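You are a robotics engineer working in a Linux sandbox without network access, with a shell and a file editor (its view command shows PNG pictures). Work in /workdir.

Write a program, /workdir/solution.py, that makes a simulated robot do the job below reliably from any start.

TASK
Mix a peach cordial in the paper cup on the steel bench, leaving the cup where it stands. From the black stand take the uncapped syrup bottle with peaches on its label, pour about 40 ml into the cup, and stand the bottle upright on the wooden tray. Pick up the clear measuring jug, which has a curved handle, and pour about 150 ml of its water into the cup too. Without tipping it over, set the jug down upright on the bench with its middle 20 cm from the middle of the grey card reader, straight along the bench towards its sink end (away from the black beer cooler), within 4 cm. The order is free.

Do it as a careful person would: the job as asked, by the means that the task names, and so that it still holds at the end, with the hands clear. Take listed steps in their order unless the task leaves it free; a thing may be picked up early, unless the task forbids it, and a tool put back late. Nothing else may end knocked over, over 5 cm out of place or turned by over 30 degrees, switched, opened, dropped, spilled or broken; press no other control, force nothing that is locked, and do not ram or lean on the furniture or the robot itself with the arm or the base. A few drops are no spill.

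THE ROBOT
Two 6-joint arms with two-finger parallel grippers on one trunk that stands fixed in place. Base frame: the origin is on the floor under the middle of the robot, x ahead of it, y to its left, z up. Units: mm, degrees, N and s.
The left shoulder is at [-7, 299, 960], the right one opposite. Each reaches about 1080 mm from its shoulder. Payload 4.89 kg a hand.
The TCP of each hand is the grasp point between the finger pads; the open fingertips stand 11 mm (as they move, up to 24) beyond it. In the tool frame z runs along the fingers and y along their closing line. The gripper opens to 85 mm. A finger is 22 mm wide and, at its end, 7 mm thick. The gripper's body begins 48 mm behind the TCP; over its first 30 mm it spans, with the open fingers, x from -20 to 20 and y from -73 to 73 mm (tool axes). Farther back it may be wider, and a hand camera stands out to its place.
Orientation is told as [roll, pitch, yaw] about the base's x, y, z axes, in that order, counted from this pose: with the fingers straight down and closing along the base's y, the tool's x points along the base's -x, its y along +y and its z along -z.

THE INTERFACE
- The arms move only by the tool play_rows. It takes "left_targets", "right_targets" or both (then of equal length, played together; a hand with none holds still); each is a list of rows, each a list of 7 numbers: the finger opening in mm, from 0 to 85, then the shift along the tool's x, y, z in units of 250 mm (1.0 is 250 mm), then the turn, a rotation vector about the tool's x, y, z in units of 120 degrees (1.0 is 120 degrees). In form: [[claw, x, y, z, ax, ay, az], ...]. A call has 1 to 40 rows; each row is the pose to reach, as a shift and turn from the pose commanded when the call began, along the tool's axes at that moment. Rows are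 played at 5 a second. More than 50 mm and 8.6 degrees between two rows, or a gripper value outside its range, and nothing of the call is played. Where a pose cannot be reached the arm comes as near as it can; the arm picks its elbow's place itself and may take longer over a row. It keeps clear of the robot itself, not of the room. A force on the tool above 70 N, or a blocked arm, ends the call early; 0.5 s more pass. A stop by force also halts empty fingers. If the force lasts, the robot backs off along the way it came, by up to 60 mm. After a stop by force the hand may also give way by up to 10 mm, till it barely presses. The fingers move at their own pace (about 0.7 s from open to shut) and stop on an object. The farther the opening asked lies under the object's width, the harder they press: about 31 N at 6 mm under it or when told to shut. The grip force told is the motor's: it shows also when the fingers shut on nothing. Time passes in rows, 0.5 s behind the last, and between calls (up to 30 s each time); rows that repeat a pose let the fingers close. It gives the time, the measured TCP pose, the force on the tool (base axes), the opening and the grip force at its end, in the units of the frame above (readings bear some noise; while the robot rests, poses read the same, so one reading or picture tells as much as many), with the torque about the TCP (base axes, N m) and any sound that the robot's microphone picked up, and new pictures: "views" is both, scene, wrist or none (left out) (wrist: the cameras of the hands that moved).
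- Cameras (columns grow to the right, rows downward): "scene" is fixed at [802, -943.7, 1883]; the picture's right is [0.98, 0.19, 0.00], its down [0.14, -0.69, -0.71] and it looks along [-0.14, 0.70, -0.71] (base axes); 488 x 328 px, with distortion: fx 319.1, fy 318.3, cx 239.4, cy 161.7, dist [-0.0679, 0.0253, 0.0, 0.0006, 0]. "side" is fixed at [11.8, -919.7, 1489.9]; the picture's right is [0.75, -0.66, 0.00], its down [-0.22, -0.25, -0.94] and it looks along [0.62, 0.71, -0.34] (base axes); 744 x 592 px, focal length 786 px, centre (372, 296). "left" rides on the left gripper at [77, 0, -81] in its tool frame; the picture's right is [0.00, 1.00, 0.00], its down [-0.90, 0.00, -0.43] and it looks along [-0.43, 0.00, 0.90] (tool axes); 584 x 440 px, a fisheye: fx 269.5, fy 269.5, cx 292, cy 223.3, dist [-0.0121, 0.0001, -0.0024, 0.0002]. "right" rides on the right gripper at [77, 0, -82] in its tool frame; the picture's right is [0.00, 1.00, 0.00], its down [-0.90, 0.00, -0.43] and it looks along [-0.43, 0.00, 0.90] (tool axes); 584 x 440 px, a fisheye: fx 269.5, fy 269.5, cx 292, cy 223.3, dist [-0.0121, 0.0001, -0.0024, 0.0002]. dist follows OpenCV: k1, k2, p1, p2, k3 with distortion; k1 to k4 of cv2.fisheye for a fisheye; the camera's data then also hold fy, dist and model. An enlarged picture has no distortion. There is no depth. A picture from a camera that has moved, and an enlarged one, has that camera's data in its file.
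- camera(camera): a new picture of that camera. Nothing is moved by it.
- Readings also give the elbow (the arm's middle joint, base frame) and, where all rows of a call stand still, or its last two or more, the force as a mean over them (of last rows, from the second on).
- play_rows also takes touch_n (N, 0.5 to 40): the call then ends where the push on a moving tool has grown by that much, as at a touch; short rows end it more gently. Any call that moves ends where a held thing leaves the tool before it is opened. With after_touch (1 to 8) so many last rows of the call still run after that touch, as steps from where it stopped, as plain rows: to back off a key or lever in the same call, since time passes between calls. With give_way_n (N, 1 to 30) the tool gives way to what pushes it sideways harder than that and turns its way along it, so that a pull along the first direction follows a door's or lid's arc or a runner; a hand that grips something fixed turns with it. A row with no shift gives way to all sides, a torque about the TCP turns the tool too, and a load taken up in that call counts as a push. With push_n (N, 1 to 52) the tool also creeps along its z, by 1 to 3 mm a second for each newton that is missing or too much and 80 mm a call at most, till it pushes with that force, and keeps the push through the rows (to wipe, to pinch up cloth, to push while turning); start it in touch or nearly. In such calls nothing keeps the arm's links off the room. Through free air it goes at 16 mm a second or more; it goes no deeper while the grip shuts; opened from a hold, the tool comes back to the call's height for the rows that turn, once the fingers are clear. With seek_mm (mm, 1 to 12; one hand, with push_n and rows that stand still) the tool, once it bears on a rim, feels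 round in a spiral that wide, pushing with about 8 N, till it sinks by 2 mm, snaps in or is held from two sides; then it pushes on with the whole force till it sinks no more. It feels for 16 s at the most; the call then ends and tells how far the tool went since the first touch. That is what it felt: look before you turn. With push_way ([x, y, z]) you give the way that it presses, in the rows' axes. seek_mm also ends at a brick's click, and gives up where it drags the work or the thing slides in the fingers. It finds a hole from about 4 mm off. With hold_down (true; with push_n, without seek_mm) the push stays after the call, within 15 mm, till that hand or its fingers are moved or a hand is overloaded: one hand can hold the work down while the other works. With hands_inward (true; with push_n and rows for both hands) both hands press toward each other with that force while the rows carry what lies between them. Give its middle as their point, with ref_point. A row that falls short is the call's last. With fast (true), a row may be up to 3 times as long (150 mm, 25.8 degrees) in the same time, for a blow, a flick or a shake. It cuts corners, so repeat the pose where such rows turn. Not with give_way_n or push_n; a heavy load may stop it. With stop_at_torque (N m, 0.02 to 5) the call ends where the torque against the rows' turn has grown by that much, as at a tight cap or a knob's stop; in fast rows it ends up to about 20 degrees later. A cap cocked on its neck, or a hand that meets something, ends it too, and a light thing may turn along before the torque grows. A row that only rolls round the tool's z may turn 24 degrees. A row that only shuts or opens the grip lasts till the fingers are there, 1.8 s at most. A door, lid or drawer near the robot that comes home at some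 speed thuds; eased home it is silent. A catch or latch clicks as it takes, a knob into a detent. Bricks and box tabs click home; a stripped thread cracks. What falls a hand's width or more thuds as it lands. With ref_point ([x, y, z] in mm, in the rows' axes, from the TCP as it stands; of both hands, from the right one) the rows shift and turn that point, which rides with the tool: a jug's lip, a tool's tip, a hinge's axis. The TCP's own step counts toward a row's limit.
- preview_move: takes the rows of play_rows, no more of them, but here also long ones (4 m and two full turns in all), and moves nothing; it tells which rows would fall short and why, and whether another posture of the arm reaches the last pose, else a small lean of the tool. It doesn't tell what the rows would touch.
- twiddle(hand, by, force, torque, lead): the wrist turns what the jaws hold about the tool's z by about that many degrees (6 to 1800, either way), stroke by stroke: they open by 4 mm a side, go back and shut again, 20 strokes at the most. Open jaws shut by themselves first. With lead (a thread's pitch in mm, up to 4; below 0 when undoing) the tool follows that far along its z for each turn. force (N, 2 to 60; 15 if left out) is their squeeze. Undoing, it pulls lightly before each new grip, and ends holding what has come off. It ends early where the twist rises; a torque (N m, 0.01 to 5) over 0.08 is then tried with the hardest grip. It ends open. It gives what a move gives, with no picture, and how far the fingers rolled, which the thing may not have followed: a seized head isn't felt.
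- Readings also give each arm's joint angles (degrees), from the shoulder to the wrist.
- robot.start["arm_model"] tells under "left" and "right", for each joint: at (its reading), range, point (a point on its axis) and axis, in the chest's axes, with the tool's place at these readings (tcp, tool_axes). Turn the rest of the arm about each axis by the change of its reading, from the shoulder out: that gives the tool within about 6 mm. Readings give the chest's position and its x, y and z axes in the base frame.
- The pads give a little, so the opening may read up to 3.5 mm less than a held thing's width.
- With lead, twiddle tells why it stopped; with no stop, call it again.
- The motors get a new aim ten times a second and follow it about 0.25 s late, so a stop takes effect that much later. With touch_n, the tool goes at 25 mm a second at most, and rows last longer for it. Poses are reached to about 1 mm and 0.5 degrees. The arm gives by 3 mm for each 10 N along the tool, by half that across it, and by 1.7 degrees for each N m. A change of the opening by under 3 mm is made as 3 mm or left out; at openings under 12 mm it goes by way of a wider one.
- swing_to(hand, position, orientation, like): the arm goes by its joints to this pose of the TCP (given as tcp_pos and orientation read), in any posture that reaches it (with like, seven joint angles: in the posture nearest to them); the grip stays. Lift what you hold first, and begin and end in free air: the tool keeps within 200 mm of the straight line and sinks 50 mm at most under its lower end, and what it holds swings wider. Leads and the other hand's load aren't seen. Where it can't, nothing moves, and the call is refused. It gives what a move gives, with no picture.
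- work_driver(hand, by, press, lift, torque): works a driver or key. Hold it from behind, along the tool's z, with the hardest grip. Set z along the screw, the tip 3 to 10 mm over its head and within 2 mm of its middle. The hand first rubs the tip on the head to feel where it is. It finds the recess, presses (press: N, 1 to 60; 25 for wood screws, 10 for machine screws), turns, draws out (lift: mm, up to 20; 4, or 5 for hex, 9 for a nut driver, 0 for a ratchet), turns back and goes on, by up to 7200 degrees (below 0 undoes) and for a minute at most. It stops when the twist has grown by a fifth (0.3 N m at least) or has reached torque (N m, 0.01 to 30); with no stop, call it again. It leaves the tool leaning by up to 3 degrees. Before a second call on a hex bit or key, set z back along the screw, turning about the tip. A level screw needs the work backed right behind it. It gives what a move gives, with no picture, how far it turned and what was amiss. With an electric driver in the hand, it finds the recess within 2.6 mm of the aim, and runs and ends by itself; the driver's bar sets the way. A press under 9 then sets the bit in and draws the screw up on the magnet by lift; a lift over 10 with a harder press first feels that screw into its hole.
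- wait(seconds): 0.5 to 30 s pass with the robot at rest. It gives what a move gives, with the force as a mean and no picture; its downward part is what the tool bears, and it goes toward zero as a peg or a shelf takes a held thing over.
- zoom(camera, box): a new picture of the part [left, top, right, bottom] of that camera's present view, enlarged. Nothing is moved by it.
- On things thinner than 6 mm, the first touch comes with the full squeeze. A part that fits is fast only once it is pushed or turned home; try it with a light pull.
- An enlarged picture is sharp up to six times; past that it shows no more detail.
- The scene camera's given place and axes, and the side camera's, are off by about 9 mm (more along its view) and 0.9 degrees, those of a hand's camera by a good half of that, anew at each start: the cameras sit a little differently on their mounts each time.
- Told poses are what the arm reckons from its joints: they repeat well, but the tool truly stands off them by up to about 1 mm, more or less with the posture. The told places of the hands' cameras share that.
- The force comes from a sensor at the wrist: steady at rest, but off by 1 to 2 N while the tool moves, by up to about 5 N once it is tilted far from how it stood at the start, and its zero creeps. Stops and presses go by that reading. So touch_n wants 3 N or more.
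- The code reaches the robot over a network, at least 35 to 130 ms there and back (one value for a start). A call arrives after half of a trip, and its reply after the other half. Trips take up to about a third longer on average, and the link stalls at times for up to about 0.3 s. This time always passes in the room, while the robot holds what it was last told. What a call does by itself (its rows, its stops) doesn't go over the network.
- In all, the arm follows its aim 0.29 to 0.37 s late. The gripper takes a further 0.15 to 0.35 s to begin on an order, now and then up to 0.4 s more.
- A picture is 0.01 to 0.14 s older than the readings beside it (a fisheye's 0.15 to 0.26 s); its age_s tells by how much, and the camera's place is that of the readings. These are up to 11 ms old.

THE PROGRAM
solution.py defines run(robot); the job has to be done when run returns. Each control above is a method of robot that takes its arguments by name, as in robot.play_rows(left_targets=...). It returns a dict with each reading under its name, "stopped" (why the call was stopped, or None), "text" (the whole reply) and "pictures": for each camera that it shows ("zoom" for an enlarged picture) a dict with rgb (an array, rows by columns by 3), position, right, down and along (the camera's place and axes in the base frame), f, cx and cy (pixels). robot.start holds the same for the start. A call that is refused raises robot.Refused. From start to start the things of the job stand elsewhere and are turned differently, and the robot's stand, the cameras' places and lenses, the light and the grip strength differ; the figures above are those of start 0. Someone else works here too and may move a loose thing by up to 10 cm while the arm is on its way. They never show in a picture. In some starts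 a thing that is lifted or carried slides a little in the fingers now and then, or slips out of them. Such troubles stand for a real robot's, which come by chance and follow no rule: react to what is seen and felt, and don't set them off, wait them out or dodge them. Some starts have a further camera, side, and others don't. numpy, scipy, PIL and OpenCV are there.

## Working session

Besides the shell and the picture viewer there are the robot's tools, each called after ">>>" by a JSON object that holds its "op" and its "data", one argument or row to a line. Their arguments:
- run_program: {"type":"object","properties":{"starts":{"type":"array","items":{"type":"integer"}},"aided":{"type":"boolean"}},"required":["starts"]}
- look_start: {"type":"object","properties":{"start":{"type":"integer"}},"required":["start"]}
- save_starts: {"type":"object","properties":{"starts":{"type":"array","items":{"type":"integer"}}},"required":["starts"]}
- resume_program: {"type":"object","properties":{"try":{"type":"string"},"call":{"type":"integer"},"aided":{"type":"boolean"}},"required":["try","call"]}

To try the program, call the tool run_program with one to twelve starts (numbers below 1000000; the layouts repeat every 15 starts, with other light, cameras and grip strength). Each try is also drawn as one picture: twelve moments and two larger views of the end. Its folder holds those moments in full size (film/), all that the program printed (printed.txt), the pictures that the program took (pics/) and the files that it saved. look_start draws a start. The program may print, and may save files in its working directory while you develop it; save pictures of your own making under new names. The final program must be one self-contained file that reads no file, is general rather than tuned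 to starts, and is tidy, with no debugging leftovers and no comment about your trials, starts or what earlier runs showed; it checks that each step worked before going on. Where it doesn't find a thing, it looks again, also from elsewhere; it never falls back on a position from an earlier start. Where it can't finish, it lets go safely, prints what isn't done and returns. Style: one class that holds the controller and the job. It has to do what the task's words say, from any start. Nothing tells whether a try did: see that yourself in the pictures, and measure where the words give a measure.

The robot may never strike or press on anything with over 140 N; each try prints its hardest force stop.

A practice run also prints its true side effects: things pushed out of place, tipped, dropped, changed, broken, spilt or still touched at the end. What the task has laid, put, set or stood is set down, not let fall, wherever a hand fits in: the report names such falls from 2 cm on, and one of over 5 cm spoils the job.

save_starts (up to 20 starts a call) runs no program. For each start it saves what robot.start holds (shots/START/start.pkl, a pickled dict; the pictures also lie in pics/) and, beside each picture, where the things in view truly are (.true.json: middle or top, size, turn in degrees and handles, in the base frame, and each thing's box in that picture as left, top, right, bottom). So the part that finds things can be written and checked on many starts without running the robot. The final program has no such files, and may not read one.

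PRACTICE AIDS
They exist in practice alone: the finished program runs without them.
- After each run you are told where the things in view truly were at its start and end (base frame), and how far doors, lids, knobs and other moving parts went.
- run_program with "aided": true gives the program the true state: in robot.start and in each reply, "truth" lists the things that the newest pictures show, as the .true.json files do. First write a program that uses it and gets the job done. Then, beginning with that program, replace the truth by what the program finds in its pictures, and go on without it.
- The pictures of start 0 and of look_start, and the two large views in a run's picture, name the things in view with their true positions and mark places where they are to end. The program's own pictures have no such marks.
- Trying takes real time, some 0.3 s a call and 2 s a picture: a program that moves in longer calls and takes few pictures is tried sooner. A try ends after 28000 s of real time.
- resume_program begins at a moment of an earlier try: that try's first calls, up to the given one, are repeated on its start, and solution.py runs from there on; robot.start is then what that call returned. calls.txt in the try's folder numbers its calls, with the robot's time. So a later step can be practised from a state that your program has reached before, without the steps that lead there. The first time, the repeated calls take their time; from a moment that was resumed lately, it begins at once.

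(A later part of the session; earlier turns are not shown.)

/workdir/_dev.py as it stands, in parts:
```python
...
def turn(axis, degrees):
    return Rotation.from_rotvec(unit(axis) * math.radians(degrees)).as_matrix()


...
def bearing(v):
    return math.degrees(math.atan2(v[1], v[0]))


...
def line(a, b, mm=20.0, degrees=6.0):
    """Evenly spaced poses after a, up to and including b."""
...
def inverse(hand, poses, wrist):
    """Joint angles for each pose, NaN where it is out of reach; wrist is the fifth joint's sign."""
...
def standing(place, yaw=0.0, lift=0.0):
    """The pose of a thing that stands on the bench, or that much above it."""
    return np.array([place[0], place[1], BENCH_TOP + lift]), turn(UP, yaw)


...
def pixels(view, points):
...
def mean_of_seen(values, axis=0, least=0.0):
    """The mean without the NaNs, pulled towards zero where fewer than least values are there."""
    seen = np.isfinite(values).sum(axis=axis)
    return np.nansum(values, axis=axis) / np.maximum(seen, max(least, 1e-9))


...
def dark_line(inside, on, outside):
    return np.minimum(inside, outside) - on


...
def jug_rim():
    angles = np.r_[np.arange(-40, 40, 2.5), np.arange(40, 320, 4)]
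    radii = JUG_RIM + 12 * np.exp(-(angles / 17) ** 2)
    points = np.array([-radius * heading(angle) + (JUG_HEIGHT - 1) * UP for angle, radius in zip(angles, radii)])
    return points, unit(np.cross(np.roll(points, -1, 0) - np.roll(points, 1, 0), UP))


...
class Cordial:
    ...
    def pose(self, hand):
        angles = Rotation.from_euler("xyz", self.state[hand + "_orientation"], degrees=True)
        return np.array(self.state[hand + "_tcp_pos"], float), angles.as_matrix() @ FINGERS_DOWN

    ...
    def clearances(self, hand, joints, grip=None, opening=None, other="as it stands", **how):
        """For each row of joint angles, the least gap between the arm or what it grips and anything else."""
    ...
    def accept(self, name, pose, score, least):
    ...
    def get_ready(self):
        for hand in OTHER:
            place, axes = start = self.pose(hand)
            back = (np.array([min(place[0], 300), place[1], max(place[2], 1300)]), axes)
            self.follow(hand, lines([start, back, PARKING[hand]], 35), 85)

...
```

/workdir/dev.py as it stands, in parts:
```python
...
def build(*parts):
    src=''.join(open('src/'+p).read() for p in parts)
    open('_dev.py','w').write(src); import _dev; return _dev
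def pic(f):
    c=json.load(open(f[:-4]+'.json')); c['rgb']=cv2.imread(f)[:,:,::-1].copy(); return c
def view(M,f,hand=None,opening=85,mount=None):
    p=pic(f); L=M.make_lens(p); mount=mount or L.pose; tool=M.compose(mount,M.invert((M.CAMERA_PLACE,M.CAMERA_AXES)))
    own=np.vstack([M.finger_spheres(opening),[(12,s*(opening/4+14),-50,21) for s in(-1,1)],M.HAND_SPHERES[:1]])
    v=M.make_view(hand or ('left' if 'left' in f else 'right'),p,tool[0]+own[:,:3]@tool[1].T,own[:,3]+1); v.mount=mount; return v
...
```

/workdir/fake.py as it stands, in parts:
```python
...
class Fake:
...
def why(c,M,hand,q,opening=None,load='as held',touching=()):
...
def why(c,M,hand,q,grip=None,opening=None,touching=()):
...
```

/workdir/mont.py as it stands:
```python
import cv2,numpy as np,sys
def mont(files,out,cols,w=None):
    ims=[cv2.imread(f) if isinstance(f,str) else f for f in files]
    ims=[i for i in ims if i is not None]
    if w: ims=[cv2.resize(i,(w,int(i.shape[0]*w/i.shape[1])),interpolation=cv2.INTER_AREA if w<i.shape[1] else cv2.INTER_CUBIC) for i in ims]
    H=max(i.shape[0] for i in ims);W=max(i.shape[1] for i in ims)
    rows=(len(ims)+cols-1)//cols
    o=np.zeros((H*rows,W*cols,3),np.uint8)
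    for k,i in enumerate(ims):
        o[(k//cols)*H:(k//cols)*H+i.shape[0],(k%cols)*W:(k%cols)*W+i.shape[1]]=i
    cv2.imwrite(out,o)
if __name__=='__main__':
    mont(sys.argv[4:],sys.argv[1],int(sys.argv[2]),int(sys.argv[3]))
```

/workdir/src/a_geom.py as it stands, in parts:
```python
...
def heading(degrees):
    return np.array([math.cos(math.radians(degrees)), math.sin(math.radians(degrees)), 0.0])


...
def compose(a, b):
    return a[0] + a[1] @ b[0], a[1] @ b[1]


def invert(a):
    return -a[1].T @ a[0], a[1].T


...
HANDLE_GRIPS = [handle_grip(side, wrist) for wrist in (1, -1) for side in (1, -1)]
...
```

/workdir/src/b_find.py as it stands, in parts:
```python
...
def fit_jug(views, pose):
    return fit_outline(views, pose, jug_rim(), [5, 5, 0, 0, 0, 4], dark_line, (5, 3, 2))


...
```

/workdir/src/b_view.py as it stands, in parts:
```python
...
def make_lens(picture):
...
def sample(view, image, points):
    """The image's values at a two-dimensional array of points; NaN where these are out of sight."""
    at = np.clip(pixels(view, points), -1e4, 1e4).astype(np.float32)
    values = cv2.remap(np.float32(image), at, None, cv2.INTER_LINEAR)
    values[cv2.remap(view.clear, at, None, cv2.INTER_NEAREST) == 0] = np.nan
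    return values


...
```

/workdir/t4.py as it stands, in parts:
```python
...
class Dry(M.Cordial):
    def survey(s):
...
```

View /workdir/v/a.png

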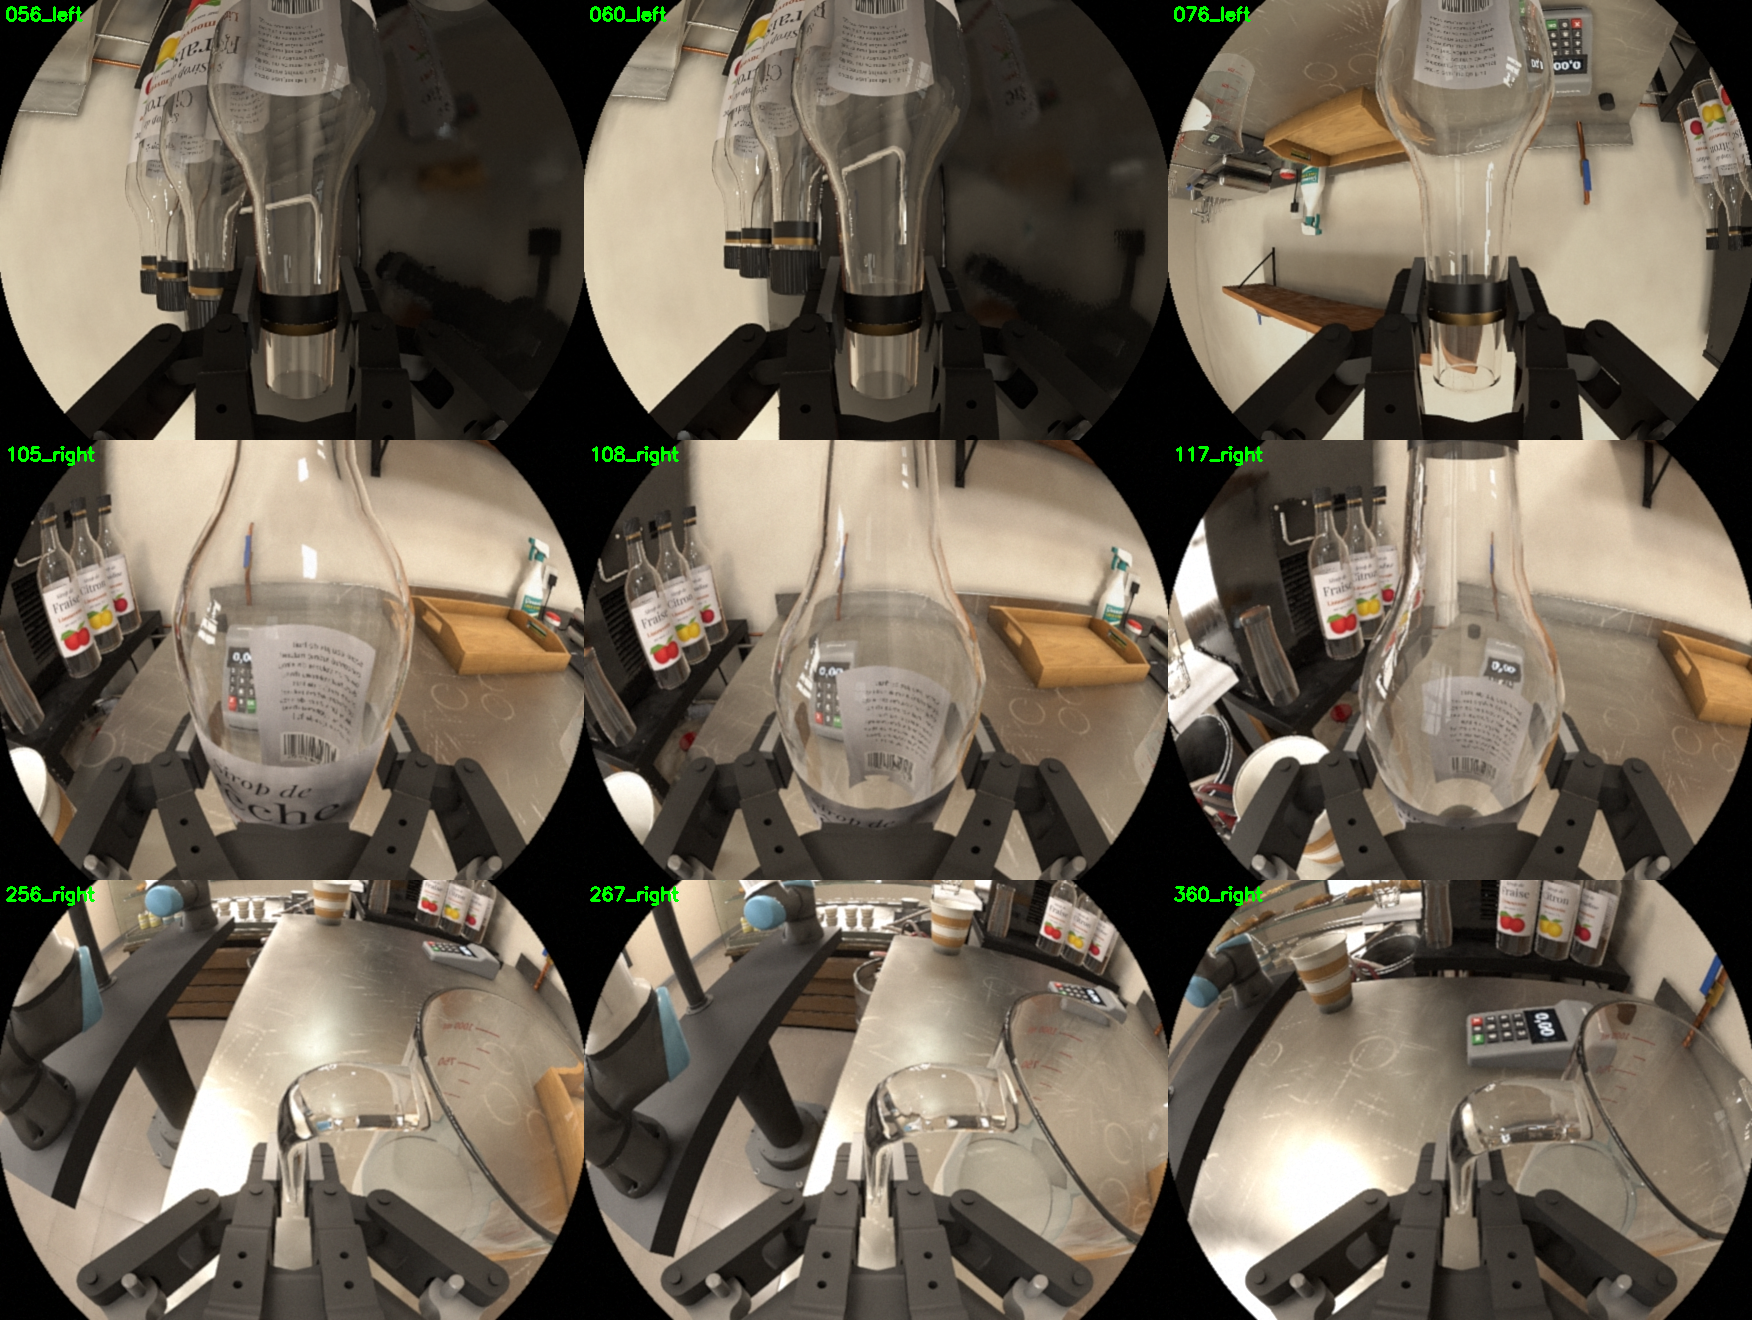

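```bash
cd /workdir && cat > t5.py <<'E'
from dev import *
M=build('a_geom.py','b_view.py','b_find.py')
import math
BANDS={'bottle':(38.0,110,185),'jug':(58.5,133,156)}
def band(view,name,pose):
    r,lo,hi=BANDS[name]
    z=np.arange(lo-50,hi+6,0.5)
    pts=np.array([r*M.heading(a) for a in range(0,360,3)])[:,None]+z[:,None]*M.UP
    w=M.sample(view,cv2.GaussianBlur(view.light,(0,0),1.0),pose[0]+pts@pose[1].T)
    return np.tanh((w[:,4:]-w[:,:-4])/0.15)
def slide(ref,now):
    t=ref[:,100:-8]; n=t.shape[1]; sc=[]
    for i in range(now.shape[1]-n+1):
        a=now[:,i:i+n]; ok=np.isfinite(a*t)
        sc.append((a*t)[ok].sum()/math.sqrt((a[ok]**2).sum()*np.nansum(t**2)+1e-6))
    sc=np.array(sc); i=sc.argmax(); far=np.abs(np.arange(len(sc))-i)>8
    return (100-i)/2,sc[i],sc[far].max()
def seqs(run):
    calls=[l.split() for l in open(f'runs/{run}/calls.txt') if l[0].isdigit()]
    cams=[(i,c) for i,c in enumerate(calls) if c[3]=='camera']
    files=[f for f in sorted(glob.glob(f'runs/{run}/pics/*_[lr]*.png')) if '/000_' not in f]
    assert len(files)==len(cams),(len(files),len(cams))
    out=[]
    for (i,c),f in zip(cams,files):
        L=M.make_lens(pic(f)); tool=M.compose(L.pose,M.invert((M.CAMERA_PLACE,M.CAMERA_AXES)))
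        if calls[i-1][3]=='play_rows':
            name='jug' if abs(tool[0][2]-983.5)<15 else 'bottle'; z=tool[1][:,2]*[1,1,0]
            if name=='bottle': g=M.BODY_GRIP if 'right' in f else min(M.NECK_GRIPS,key=lambda g:abs(g.kind[4]-tool[1][2,2]))
            else: g=None
            out.append(dict(name=name,g=g,pitch=tool[1][2,2],hand=f[-8:],items=[(c[1],f,tool)]))
        elif out and f[-8:]==out[-1]['hand'] and abs(tool[1][2,2]-out[-1]['pitch'])<0.02 and abs(tool[1][2,1])<0.02 and tool[0][2]-out[-1]['items'][0][2][0][2]<190 and float(c[1])-float(calls[i-2][1])>1.4: out[-1]['items'].append((c[1],f,tool))
    return out
def V(f,w): return view(M,f,opening=w)
if __name__=='__main__':
  for s in sys.argv[1:]:
    print('==',s)
    for q in seqs(f'020_start{s}'):
        name=q['name']; w=10 if name=='jug' else 31 if 'left' in q['hand'] else 75
        _,f,tool=q['items'][0]; v=V(f,w)
        if name=='jug':
            g=max(M.HANDLE_GRIPS[:2],key=lambda g:M.fit_jug([v],M.compose(tool,g.in_tool))[1])
        else: g=q['g']
        ref=band(v,name,M.compose(tool,g.in_tool))
        print(name,w,' '.join('%s:%.1f(%.0f/%.0f)'%((t.split('.')[0],)+tuple(np.array(slide(ref,band(V(f,w),name,M.compose(tl,g.in_tool))))*[1,100,100])) for t,f,tl in q['items'][1:]))
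E
OMP_NUM_THREADS=1 python t5.py 2 6 7 13 8 9 10; head -3 runs/020_start7/calls.txt
```

```text
== 2
bottle 31 83:0.0(61/16) 91:0.0(66/15) 98:0.0(69/20) 102:0.0(67/18)
bottle 75 155:0.0(86/29) 180:0.0(69/24) 236:3.5(39/30) 243:3.5(41/32) 251:9.5(34/32) 258:9.5(36/30) 266:9.5(33/30) 273:3.5(37/33) 279:10.0(31/29)
jug 10 334:-0.5(41/11) 349:-0.5(31/8) 356:-1.5(19/9) 362:-1.0(18/12) 369:29.0(14/13) 374:-0.5(13/11) 430:-0.5(14/11) 438:-1.0(21/7) 445:-1.0(12/7) 453:2.5(19/10) 457:46.0(12/9)
== 6
bottle 31 80:0.0(71/27) 87:0.0(57/27) 95:0.0(60/27) 98:0.0(60/28)
bottle 75 152:0.0(69/29) 164:6.0(42/28) 170:6.0(36/26) 175:9.0(29/26) 233:9.0(29/29) 240:9.0(34/28) 248:9.0(39/28) 255:9.0(42/29) 263:9.0(36/31) 270:9.0(35/31) 277:15.0(32/29) 282:15.0(35/32)
jug 10 339:1.0(27/11) 353:-1.0(20/15) 361:-1.0(20/8) 367:-2.5(18/8) 422:34.5(14/12) 429:-0.5(12/11) 436:46.0(12/9)
jug 10 472:3.5(27/12) 479:3.5(14/10)
== 7
bottle 31 83:0.0(67/25) 91:0.0(49/27) 98:0.0(61/27) 106:5.5(43/29) 112:5.5(34/23)
bottle 75 163:23.0(34/22) 176:29.0(33/26)
bottle 75 208:0.0(57/21) 219:0.0(52/16) 223:0.0(48/13) 280:0.0(41/16) 288:0.0(49/17) 295:0.0(47/14) 302:0.0(40/11) 310:0.0(38/12) 317:0.0(34/14) 320:0.0(35/13)
jug 10 384:-0.5(29/14) 398:-1.0(16/11) 405:2.5(34/9) 412:2.5(13/9) 419:2.0(30/5) 425:4.0(9/4) 488:3.5(14/10) 495:4.5(31/13) 502:4.5(15/13) 509:5.0(20/10) 512:5.0(22/13)
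== 13
bottle 31 82:0.0(71/18) 90:0.0(52/19) 97:0.0(49/20) 104:1.5(27/26) 111:9.0(25/18) 118:9.0(31/22) 125:9.0(35/24) 128:9.0(39/22)
bottle 75 179:0.0(78/40) 193:0.0(62/29) 200:0.0(59/30) 207:0.0(46/25) 214:0.0(42/26) 273:6.0(31/23) 280:6.0(37/24) 288:9.5(38/24) 295:9.0(40/25) 302:9.0(42/25) 310:18.0(34/31) 317:17.5(31/24) 321:17.5(31/26)
jug 10 373:0.0(25/22) 379:11.5(15/7) 382:9.0(13/11)
jug 10 432:1.0(25/6) 447:-1.5(19/9) 455:-0.5(18/13) 462:-1.5(26/13)
jug 10 511:-1.5(26/19) 525:6.0(16/5) 533:5.5(14/5) 540:5.0(19/9) 544:5.0(23/6) 606:11.5(8/8) 614:-3.5(14/5) 621:4.0(18/8) 628:15.0(14/10) 631:15.0(13/9)
== 8
bottle 31 85:0.0(59/22) 93:0.0(50/18) 100:0.0(45/23) 108:0.0(63/21) 115:0.0(62/21) 119:0.0(66/20)
bottle 75 168:0.0(67/20) 183:0.0(48/17) 186:0.0(48/17) 247:0.0(52/17) 255:0.0(55/19) 262:0.0(50/22) 270:0.0(44/23) 276:0.0(43/21)
jug 10 325:4.5(23/17) 340:-0.5(17/15) 347:3.5(12/11) 355:3.0(14/11) 362:-1.0(14/13) 369:-1.0(15/9) 374:-0.5(23/10) 441:2.5(18/8) 448:-0.5(15/11) 455:-0.5(21/11) 463:-0.5(27/11) 471:-0.5(21/16) 479:-0.5(19/10) 485:-1.0(15/13)
== 9
bottle 31 80:0.0(71/21) 88:0.0(61/15) 96:0.0(60/11) 103:0.0(62/12) 110:0.0(61/15) 118:0.0(56/12) 123:0.0(66/12)
bottle 75 175:0.0(57/23) 188:0.0(41/12) 193:0.0(39/16) 248:0.0(42/14) 255:0.0(48/14) 263:0.0(51/14) 270:0.0(46/14) 277:0.0(45/15) 284:0.0(44/18) 292:0.0(42/25) 296:0.0(46/21)
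jug 10 352:2.0(37/10) 369:2.0(17/11) 377:13.0(14/12) 386:0.0(12/12) 392:0.0(14/14) 399:-1.0(9/7) 407:13.0(12/6) 414:13.5(4/4) 417:-0.5(9/5) 480:-0.5(20/10) 488:-0.5(10/9) 496:1.5(19/9) 501:29.0(16/15)
== 10
bottle 31 82:0.0(70/12) 90:0.0(61/14) 97:0.0(64/12) 105:0.0(71/10) 112:0.0(62/9)
bottle 75 161:0.0(63/17) 173:0.0(58/14) 231:0.0(54/15) 239:0.0(46/14) 246:0.0(45/14) 253:0.0(48/18) 259:0.0(47/14)
jug 10 310:-4.0(18/7) 325:3.5(13/11) 333:-1.0(19/6) 340:-1.0(16/6) 347:14.5(10/10) 353:-1.0(16/8) 415:-0.5(11/6) 422:-1.0(19/8) 429:-1.0(22/6) 437:-1.0(19/7) 445:-1.0(13/12) 448:-1.0(14/11)
1 2.5 s play_rows
2 3.8 s play_rows
3 5.1 s play_rows
```

```bash
cd /workdir && cat > t7.py <<'E'
import sys; sys.argv=['x']
from t5 import *
from mont import mont
# rectify: for each height and radius the silhouette point of a cylinder-like slice
ims=[]
for s in (2,6,7,8,9,10,13):
    for q in seqs(f'020_start{s}'):
        if q['name']!='bottle' or 'left' in q['hand']: continue
        _,f,tool=q['items'][0]; v=V(f,75); P=M.compose(tool,q['g'].in_tool)
        e=(v.pose[0]-P[0])@P[1]; rho=np.hypot(*e[:2]); th=M.bearing(e)
        Z=np.array([150,185,192,200,210,220,230,240,250,260,270,278]); R=np.array([38,38,37.3,35,30,24.8,20.5,17.5,15.8,14.8,14.3,14])
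        z=np.arange(150,279,4.); r=np.interp(z,Z,R); dr=np.gradient(r,z)
        c=np.clip((r-dr*(z-e[2]))/rho,-1,1); im=v.rgb[:,:,::-1].copy(); im=cv2.resize(im,None,fx=2,fy=2,interpolation=cv2.INTER_CUBIC)
        for sg in(-1,1):
            a=np.radians(th)+sg*np.arccos(c); p=np.column_stack([r*np.cos(a),r*np.sin(a),z])
            for u in M.pixels(v,P[0]+p@P[1].T): cv2.circle(im,tuple(int(x) for x in u*2+0.5),2,(0,255,0),-1)
        ims.append(im[:700,280:900]); print(e)
mont(ims[:6],'v/a.png',3)
E
python t7.py
```

```text
[-73.   -0.  227.6]
[-73.    0.  227.6]
[-73.    0.  227.6]
[-73.    0.  227.6]
[-73.   -0.  227.6]
[-73.    0.  227.6]
[-73.    0.  227.6]
[-73.   -0.  227.6]
```

View /workdir/v/a.png

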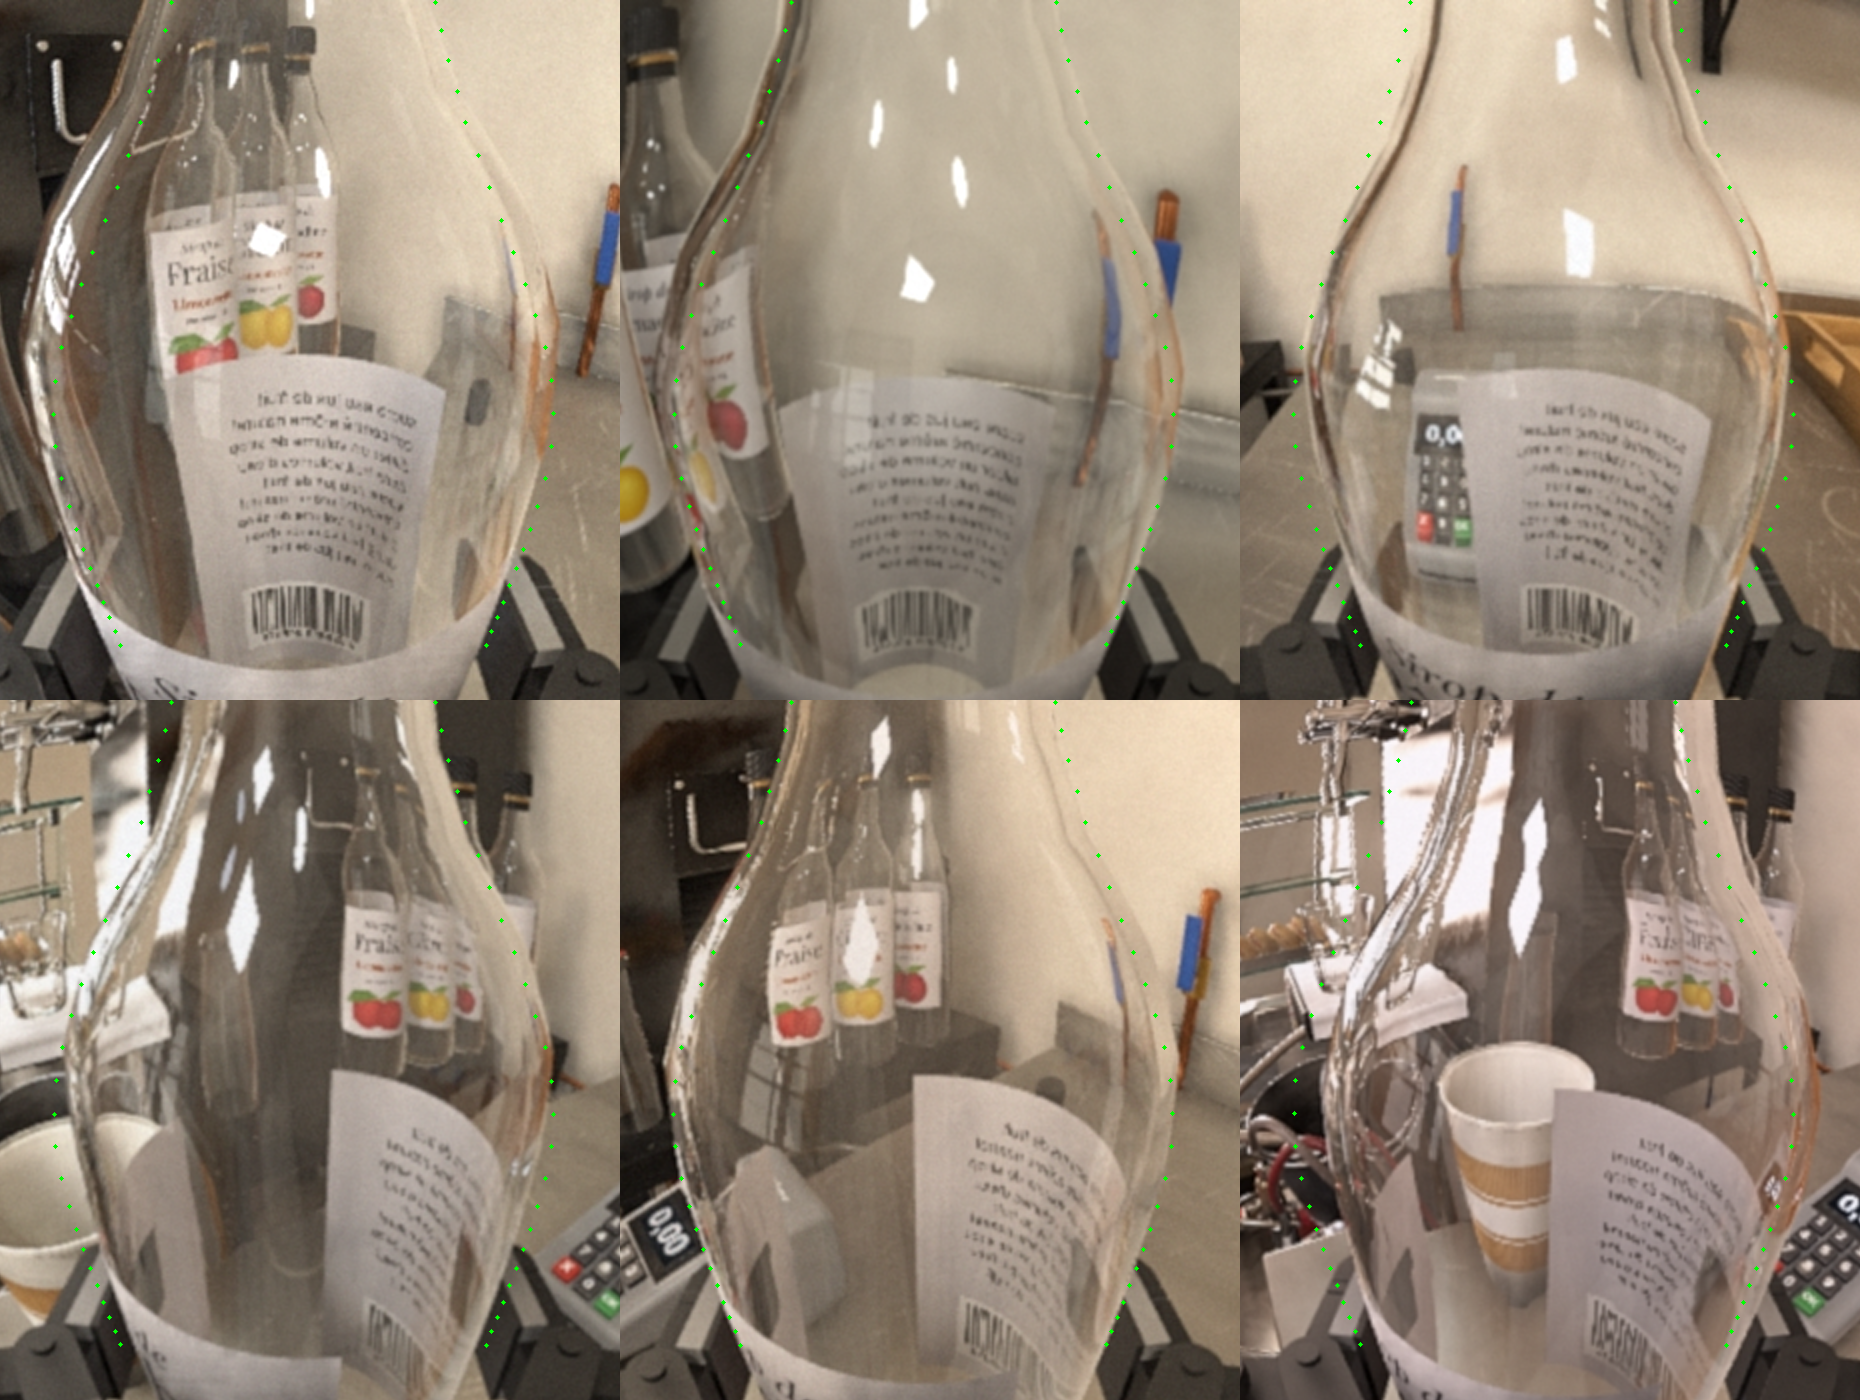

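```bash
cd /workdir && cat > t7.py <<'E'
import sys; sys.argv=['x']
from t5 import *
for s in (2,6,7,8,9,10,13):
    for q in seqs(f'020_start{s}'):
        if q['name']!='bottle': continue
        _,f,tool=q['items'][0]; v=V(f,75 if 'right' in f else 31); P=M.compose(tool,q['g'].in_tool)
        z=np.arange(135,185,0.5); out=[]
        for angs in (range(120,241,3),range(-60,61,3)):
            pts=np.array([38*M.heading(a) for a in angs])[:,None]+z[:,None]*M.UP
            w=M.sample(v,cv2.GaussianBlur(v.light,(0,0),1.0),P[0]+pts@P[1].T)
            g=M.mean_of_seen(np.tanh((w[:,:-4]-w[:,4:])/0.15),least=20); i=np.abs(g).argmax(); out.append((z[2+i],round(g[i],2)))
        print(s,q['hand'],out)
E
python t7.py
```

```text
2 left.png [(np.float64(181.0), np.float64(0.27)), (np.float64(183.5), np.float64(0.43))]
2 ight.png [(np.float64(173.0), np.float64(0.59)), (np.float64(178.5), np.float64(0.55))]
6 left.png [(np.float64(160.0), np.float64(0.56)), (np.float64(170.5), np.float64(0.72))]
6 ight.png [(np.float64(154.5), np.float64(-0.54)), (np.float64(173.0), np.float64(0.48))]
7 left.png [(np.float64(154.5), np.float64(0.24)), (np.float64(168.5), np.float64(0.84))]
7 ight.png [(np.float64(167.0), np.float64(-0.65)), (np.float64(175.0), np.float64(0.6))]
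7 ight.png [(np.float64(175.5), np.float64(0.55)), (np.float64(175.0), np.float64(0.45))]
8 left.png [(np.float64(179.0), np.float64(0.65)), (np.float64(181.0), np.float64(0.71))]
8 ight.png [(np.float64(142.0), np.float64(-0.49)), (np.float64(173.0), np.float64(0.51))]
9 left.png [(np.float64(139.5), np.float64(-0.38)), (np.float64(171.0), np.float64(-0.33))]
9 ight.png [(np.float64(142.5), np.float64(-0.58)), (np.float64(149.5), np.float64(-0.39))]
10 left.png [(np.float64(172.5), np.float64(0.53)), (np.float64(175.0), np.float64(0.76))]
10 ight.png [(np.float64(177.5), np.float64(0.49)), (np.float64(178.0), np.float64(0.46))]
13 left.png [(np.float64(164.5), np.float64(0.44)), (np.float64(172.0), np.float64(0.82))]
13 ight.png [(np.float64(145.0), np.float64(-0.21)), (np.float64(174.0), np.float64(0.42))]
```

```bash
cd /workdir && cat > t7.py <<'E'
import sys; sys.argv=['x']
from t5 import *
import time
def band(view,pose):
    z=np.arange(75,191,0.5)
    pts=np.array([38*M.heading(a) for a in range(-72,73,2)])[:,None]+z[:,None]*M.UP
    w=M.sample(view,cv2.GaussianBlur(view.light,(0,0),1.2),pose[0]+pts@pose[1].T)
    return np.tanh((w[:,4:]-w[:,:-4])/0.1)
def jug(view,pose):
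    pts,ways=M.jug_rim(); pts,ways=pts[::2],ways[::2]
    piv=np.array([96,0,80.]); rng=np.random.default_rng(0)
    S=np.arange(-8,42,1.0)
    light=cv2.GaussianBlur(view.light,(0,0),1.2)
    best=np.full(len(S),-1.0)
    for yaw in np.arange(-6,6.1,1.5):
      for droop in np.arange(-1,6.1,1):
        R=M.turn(M.UP,yaw)@M.turn([0,-1,0],droop)
        st=[pose[0]+((piv+(pts+o*ways-piv)@R.T)[None]-S[:,None,None]*M.UP)@pose[1].T for o in(-2.5,0,2.5)]
        v=np.tanh(M.dark_line(*(M.sample(view,light,x) for x in st))/0.15)
        best=np.maximum(best,M.mean_of_seen(np.maximum(v,-0.2),1,12))
    i=best.argmax(); return S[i],best[i],best[np.abs(S-S[i])>7].max()
for s in (2,6,7,13,8,9,10):
    print('==',s)
    for q in seqs(f'020_start{s}'):
        name=q['name']; w=10 if name=='jug' else 31 if 'left' in q['hand'] else 75
        _,f,tool=q['items'][0]; v=V(f,w)
        if name=='jug':
            g=max(M.HANDLE_GRIPS[:2],key=lambda g:jug(v,M.compose(tool,g.in_tool))[1])
            R=[jug(V(f,w),M.compose(tl,g.in_tool)) for t,f,tl in q['items']]
        else:
            g=q['g']; ref=band(v,M.compose(tool,g.in_tool))
            R=[slide(ref,band(V(f,w),M.compose(tl,g.in_tool))) for t,f,tl in q['items']]
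        print(name,w,' '.join('%s:%.1f(%.0f/%.0f)'%((it[0].split('.')[0],)+tuple(np.array(r)*[1,100,100])) for it,r in zip(q['items'],R)))
E
time OMP_NUM_THREADS=1 python t7.py
```

```text
== 2
bottle 31 80:0.0(100/43) 83:0.0(90/43) 91:0.0(80/42) 98:0.0(79/42) 102:0.0(77/41)
bottle 75 152:0.0(100/48) 155:0.0(79/51) 180:0.0(77/47) 236:3.5(64/53) 243:3.5(65/54) 251:16.0(54/52) 258:10.0(52/51) 266:16.0(54/50) 273:3.5(63/55) 279:16.0(52/52)
jug 10 330:-6.0(47/10) 334:-7.0(35/14) 349:-5.0(47/12) 356:-7.0(39/12) 362:-6.0(52/8) 369:-6.0(34/11) 374:-6.0(46/13) 430:-7.0(41/13) 438:-7.0(64/11) 445:-3.0(57/7) 453:3.0(63/7) 457:2.0(57/12)
== 6
bottle 31 77:0.0(100/31) 80:0.0(77/34) 87:0.0(55/36) 95:0.0(63/39) 98:0.0(61/39)
bottle 75 149:0.0(100/47) 152:0.0(72/51) 164:6.0(53/44) 170:6.0(49/42) 175:21.0(43/41) 233:8.5(40/39) 240:9.0(48/44) 248:9.0(55/41) 255:9.0(58/42) 263:9.0(46/44) 270:9.0(48/42) 277:15.0(44/42) 282:15.0(48/43)
jug 10 336:2.0(30/16) 339:2.0(32/10) 353:2.0(36/13) 361:0.0(36/19) 367:1.0(30/14) 422:1.0(39/13) 429:0.0(33/12) 436:4.0(49/22)
jug 10 469:2.0(49/10) 472:2.0(48/15) 479:1.0(49/8)
== 7
bottle 31 80:0.0(100/33) 83:0.0(74/34) 91:0.0(46/41) 98:0.0(66/45) 106:5.5(56/39) 112:5.5(57/36)
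bottle 75 160:0.0(100/34) 163:23.0(49/35) 176:29.0(47/35)
bottle 75 205:0.0(100/17) 208:0.0(51/34) 219:0.0(44/23) 223:0.0(44/22) 280:0.0(39/20) 288:0.0(47/22) 295:0.0(38/22) 302:0.0(32/17) 310:0.0(26/18) 317:0.0(25/19) 320:0.0(25/18)
jug 10 381:3.0(58/5) 384:3.0(45/10) 398:3.0(40/15) 405:9.0(38/10) 412:7.0(45/7) 419:8.0(37/19) 425:10.0(41/21) 488:11.0(42/24) 495:9.0(41/15) 502:9.0(32/9) 509:11.0(38/12) 512:9.0(43/9)
== 13
bottle 31 78:0.0(100/21) 82:0.0(75/26) 90:0.0(47/24) 97:0.0(46/28) 104:14.0(28/27) 111:8.5(29/25) 118:9.0(42/26) 125:9.0(52/27) 128:8.5(57/26)
bottle 75 176:0.0(100/39) 179:0.0(77/45) 193:0.0(66/38) 200:0.0(65/39) 207:0.0(48/34) 214:0.0(43/35) 273:6.0(38/31) 280:6.0(45/31) 288:9.0(45/28) 295:9.0(51/30) 302:9.0(50/32) 310:18.0(39/39) 317:17.5(34/32) 321:17.5(34/31)
jug 10 370:-8.0(57/7) 373:-8.0(51/9) 379:-5.0(56/7) 382:-5.0(61/3)
jug 10 429:4.0(33/9) 432:-1.0(31/11) 447:0.0(65/12) 455:0.0(37/19) 462:0.0(50/12)
jug 10 508:1.0(44/10) 511:1.0(51/10) 525:5.0(47/16) 533:5.0(50/15) 540:2.0(39/19) 544:3.0(27/16) 606:9.0(30/21) 614:9.0(49/13) 621:9.0(43/22) 628:9.0(54/16) 631:9.0(55/15)
== 8
bottle 31 82:0.0(100/36) 85:0.0(87/36) 93:0.0(66/38) 100:0.0(65/36) 108:0.0(75/36) 115:0.0(77/37) 119:0.0(78/36)
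bottle 75 165:0.0(100/22) 168:0.0(62/32) 183:0.0(52/22) 186:0.0(52/22) 247:0.0(55/22) 255:0.0(53/28) 262:0.0(41/33) 270:0.0(35/30) 276:0.0(34/28)
jug 10 322:3.0(44/8) 325:2.0(45/7) 340:2.0(42/9) 347:2.0(42/7) 355:2.0(47/7) 362:2.0(60/6) 369:0.0(50/12) 374:2.0(60/17) 441:2.0(53/9) 448:2.0(50/9) 455:2.0(50/13) 463:2.0(48/13) 471:2.0(47/10) 479:4.0(43/11) 485:1.0(43/7)
== 9
bottle 31 77:0.0(100/35) 80:0.0(92/36) 88:0.0(79/35) 96:0.0(74/36) 103:0.0(71/37) 110:0.0(71/40) 118:0.0(56/36) 123:0.0(64/42)
bottle 75 172:0.0(100/20) 175:0.0(44/37) 188:0.0(32/21) 193:0.0(29/24) 248:0.0(35/21) 255:0.0(39/20) 263:0.0(38/21) 270:0.0(32/22) 277:0.0(35/23) 284:0.0(42/25) 292:0.0(45/36) 296:0.0(37/29)
jug 10 349:14.0(32/9) 352:12.0(56/8) 369:12.0(56/7) 377:12.0(44/11) 386:12.0(34/13) 392:14.0(31/18) 399:12.0(44/20) 407:12.0(46/16) 414:8.0(25/19) 417:11.0(28/19) 480:14.0(16/12) 488:12.0(21/14) 496:11.0(36/17) 501:12.0(42/13)
== 10
bottle 31 79:0.0(100/20) 82:0.0(77/20) 90:0.0(46/30) 97:0.0(57/23) 105:-0.5(66/23) 112:0.0(55/22)
bottle 75 158:0.0(100/17) 161:0.0(60/25) 173:0.0(51/22) 231:0.0(49/26) 239:0.0(43/27) 246:0.0(39/23) 253:0.0(41/26) 259:0.0(39/23)
jug 10 307:-2.0(52/8) 310:-2.0(51/5) 325:-3.0(63/8) 333:-3.0(62/7) 340:-3.0(53/11) 347:-3.0(39/12) 353:-2.0(38/23) 415:-3.0(59/9) 422:-3.0(57/11) 429:-3.0(57/8) 437:-3.0(59/10) 445:-3.0(64/17) 448:-3.0(63/20)
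real	0m17.004s
user	0m16.786s
sys	0m0.155s
```

```bash
cd /workdir && cat > t8.py <<'E'
import sys; sys.argv=['x']
from t5 import *
from mont import mont
ims=[]
for s,sel in ((6,(0,2,6,11)),(13,(0,6,9,12)),(2,(0,3,6,9))):
    q=[q for q in seqs(f'020_start{s}') if q['name']=='bottle' and 'ight' in q['hand']][0]
    for i in sel:
        t,f,tl=q['items'][i]; v=V(f,75); P=M.compose(tl,q['g'].in_tool)
        z=np.arange(200,75,-0.33)
        pts=np.array([38*M.heading(-a) for a in np.arange(-90,90,0.5)])[None]+z[:,None,None]*M.UP
        im=np.nan_to_num(M.sample(v,v.rgb,P[0]+pts@P[1].T)).astype(np.uint8)[:,:,::-1].copy()
        for k in range(80,200,10): cv2.line(im,(0,int((200-k)/0.33)),(12,int((200-k)/0.33)),(0,255,0))
        cv2.putText(im,f'{s} {t}',(15,20),0,0.6,(0,255,0),2); ims.append(im)
mont(ims,'v/a.png',4)
E
python t8.py
```

```text
(no output)
```

View /workdir/v/a.png

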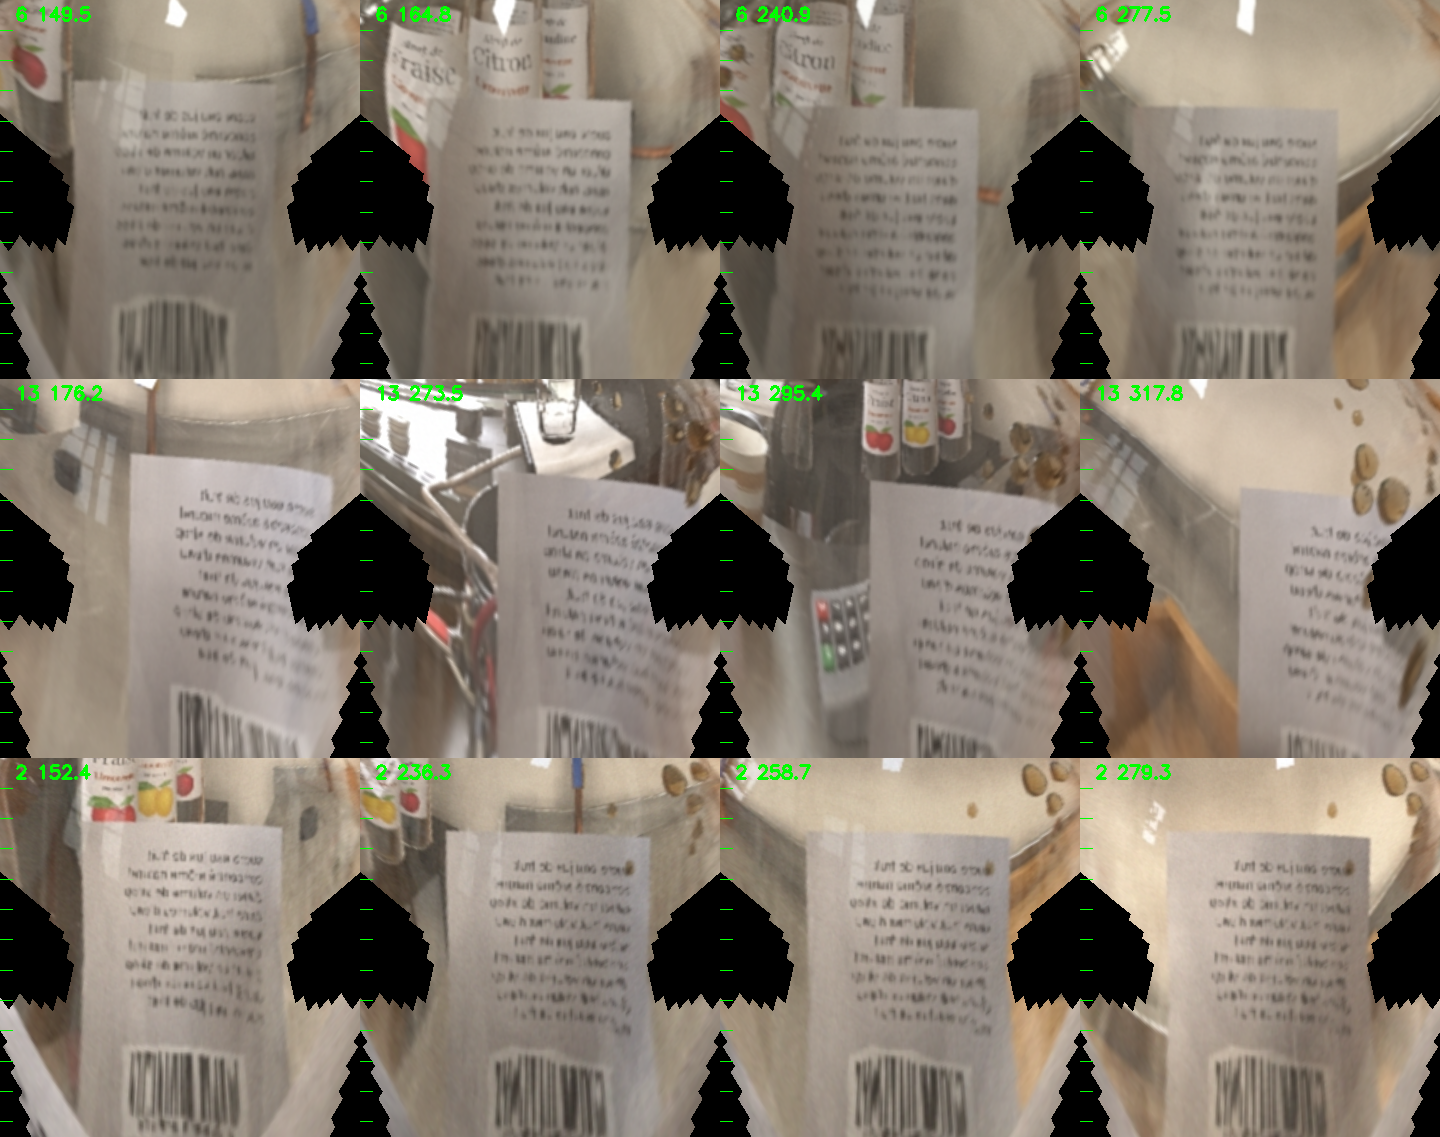

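```bash
cd /workdir && cat > t8.py <<'E'
import sys; sys.argv=['x']
from t5 import *
def band(view,pose):
    z=np.arange(70,186,0.5)
    pts=np.array([38*M.heading(a) for a in np.arange(-80,80,0.75)])[:,None]+z[:,None]*M.UP
    det=cv2.GaussianBlur(view.light,(0,0),1.0)-cv2.GaussianBlur(view.light,(0,0),4.0)
    return np.nan_to_num(M.sample(view,np.tanh(det/0.06),pose[0]+pts@pose[1].T))
def slide(ref,now):
    t=ref[20:-20,90:-16]
    sc=cv2.matchTemplate(now,t,cv2.TM_CCORR_NORMED).max(0); i=sc.argmax(); far=np.abs(np.arange(len(sc))-i)>8
    return (90-i)/2,sc[i],sc[far].max()
for s in (2,6,7,13,8,9,10):
    print('==',s)
    for q in seqs(f'020_start{s}'):
        name=q['name']; w=10 if name=='jug' else 31 if 'left' in q['hand'] else 75
        _,f,tool=q['items'][0]; v=V(f,w)
        if name=='jug': continue
        g=q['g']; ref=band(v,M.compose(tool,g.in_tool))
        R=[slide(ref,band(V(f,w),M.compose(tl,g.in_tool))) for t,f,tl in q['items']]
        print(name,w,' '.join('%s:%.1f(%.0f/%.0f)'%((it[0].split('.')[0],)+tuple(np.array(r)*[1,100,100])) for it,r in zip(q['items'][1:],R[1:])))
E
python t8.py
```

```text
== 2
bottle 31 83:0.0(94/51) 91:0.0(73/39) 98:0.0(69/33) 102:0.0(76/39)
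bottle 75 155:0.0(94/64) 180:0.0(84/55) 236:3.5(66/50) 243:4.0(69/55) 251:4.0(63/53) 258:4.0(68/57) 266:4.0(63/55) 273:3.5(50/41) 279:4.0(48/43)
== 6
bottle 31 80:0.0(90/46) 87:0.0(39/32) 95:0.0(65/49) 98:0.0(63/45)
bottle 75 152:0.0(77/55) 164:6.0(55/45) 170:6.0(56/44) 175:8.5(50/39) 233:8.5(47/38) 240:8.5(52/43) 248:8.5(51/41) 255:8.5(55/43) 263:8.5(54/44) 270:8.5(55/45) 277:8.5(49/44) 282:8.5(47/42)
== 7
bottle 31 83:0.0(86/45) 91:-7.0(37/36) 98:0.0(76/51) 106:5.0(61/46) 112:5.0(61/41)
bottle 75 163:23.0(46/37) 176:29.0(40/29)
bottle 75 208:0.0(78/64) 219:0.0(55/42) 223:0.0(56/37) 280:0.0(44/31) 288:0.0(55/36) 295:0.0(50/37) 302:0.0(46/37) 310:0.0(32/25) 317:0.0(31/27) 320:0.0(33/29)
== 13
bottle 31 82:0.0(90/46) 90:-0.5(39/34) 97:0.0(42/26) 104:1.5(35/34) 111:9.0(27/22) 118:9.0(57/39) 125:9.0(71/41) 128:9.0(72/40)
bottle 75 179:0.0(92/57) 193:0.0(70/38) 200:0.0(62/36) 207:0.0(55/37) 214:0.0(52/40) 273:6.5(47/34) 280:6.5(58/37) 288:10.0(49/32) 295:10.0(51/31) 302:10.0(54/35) 310:10.5(42/36) 317:12.5(37/30) 321:12.5(39/34)
== 8
bottle 31 85:0.0(92/51) 93:0.0(37/31) 100:0.0(65/31) 108:0.0(76/37) 115:0.0(74/38) 119:0.0(75/40)
bottle 75 168:0.0(73/46) 183:0.0(48/24) 186:0.0(55/30) 247:0.0(58/33) 255:0.0(65/40) 262:0.0(58/41) 270:0.0(45/36) 276:0.0(37/29)
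== 9
bottle 31 80:0.0(94/50) 88:0.0(83/47) 96:0.0(73/45) 103:0.0(66/43) 110:0.0(62/40) 118:0.0(42/27) 123:0.0(60/43)
bottle 75 175:0.0(54/47) 188:0.0(38/28) 193:0.0(37/26) 248:0.0(38/27) 255:0.0(43/26) 263:0.0(46/31) 270:0.0(44/29) 277:0.0(43/30) 284:0.0(46/31) 292:0.0(49/34) 296:0.0(40/32)
== 10
bottle 31 82:0.0(83/45) 90:0.0(58/48) 97:0.0(65/42) 105:-0.5(67/40) 112:0.0(53/40)
bottle 75 161:0.0(66/34) 173:0.0(57/33) 231:0.0(52/32) 239:0.0(54/36) 246:0.0(49/32) 253:0.0(42/25) 259:0.0(37/26)
```

```bash
cd /workdir && cat > t8.py <<'E'
import sys; sys.argv=['x']
from t4 import *
from fake import why
f=Fake(4,M); c=Dry(f); c.n=4; c.log=[]; c.jit=0; c.get_ready(); c.survey()
c.room=(np.array([408,237,0.]),np.eye(3))
p=pic(sorted(glob.glob('runs/020_start4/pics/*_left.png'))[-1]); tool=M.compose(M.make_lens(p).pose,M.invert((M.CAMERA_PLACE,M.CAMERA_AXES)))
g=min(M.NECK_GRIPS,key=lambda g:abs(g.kind[4]-tool[1][2,2])); P=M.compose(tool,g.in_tool); print(P,M.bearing(P[1][:,0]),g.kind)
c.furniture=dict(M.FURNITURE); c.accept('bottle',M.standing((769.5,382.8)),1,0); del c.things['bottle']; print({k:v for k,v in c.furniture.items() if 'bottles' in k})
q=M.inverse('left',[tool],1); print(q,c.clearances('left',q,g)); why(c,M,'left',q,g)
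E
python t8.py; sed -n 1,40p runs/020_start4/printed.txt | cut -c1-200 | head -8
```

```text
(array([770. , 381.8, 928.1]), array([[ 0.6, -0.8, -0. ],
       [ 0.8,  0.6,  0. ],
       [-0. , -0. ,  1. ]])) 49.70446613369374 ('bottle', 1, np.float64(0.7431448254773942), np.float64(0.0), np.float64(-0.6691306063588582))
{'farther bottles': (np.float64(408.5), 680, 102, 185, 900, 1145)}
[[  3.9  17.9  78.6 129.9 126.7  42.3]] [-0.]
[(0, 'cooler handle', (0, 53)), (7, 'farther bottles', (0, 48)), (14, 'beer glass', (0, 50)), (23, 'cooler', (0, 53))] own 42
[40] see jug 0.36 [ 617.9 -334.6] 93 err [-0.1  1. ] -1 
[40] see bottle 0.61 [771.5 375.2] 0 err [ 5.5 -5.8] 
[55] room [408. 237.   0.] 0.0 cpu 12
[75] see bottle 0.79 [769.5 382.8] 0 err [3.5 1.8] 
[86] picked bottle left w 31.2 N 6.6
add syrup: there is no way to set the bottle down
add syrup: there is no way to set the bottle down
add syrup: there is no way to set the bottle down
```

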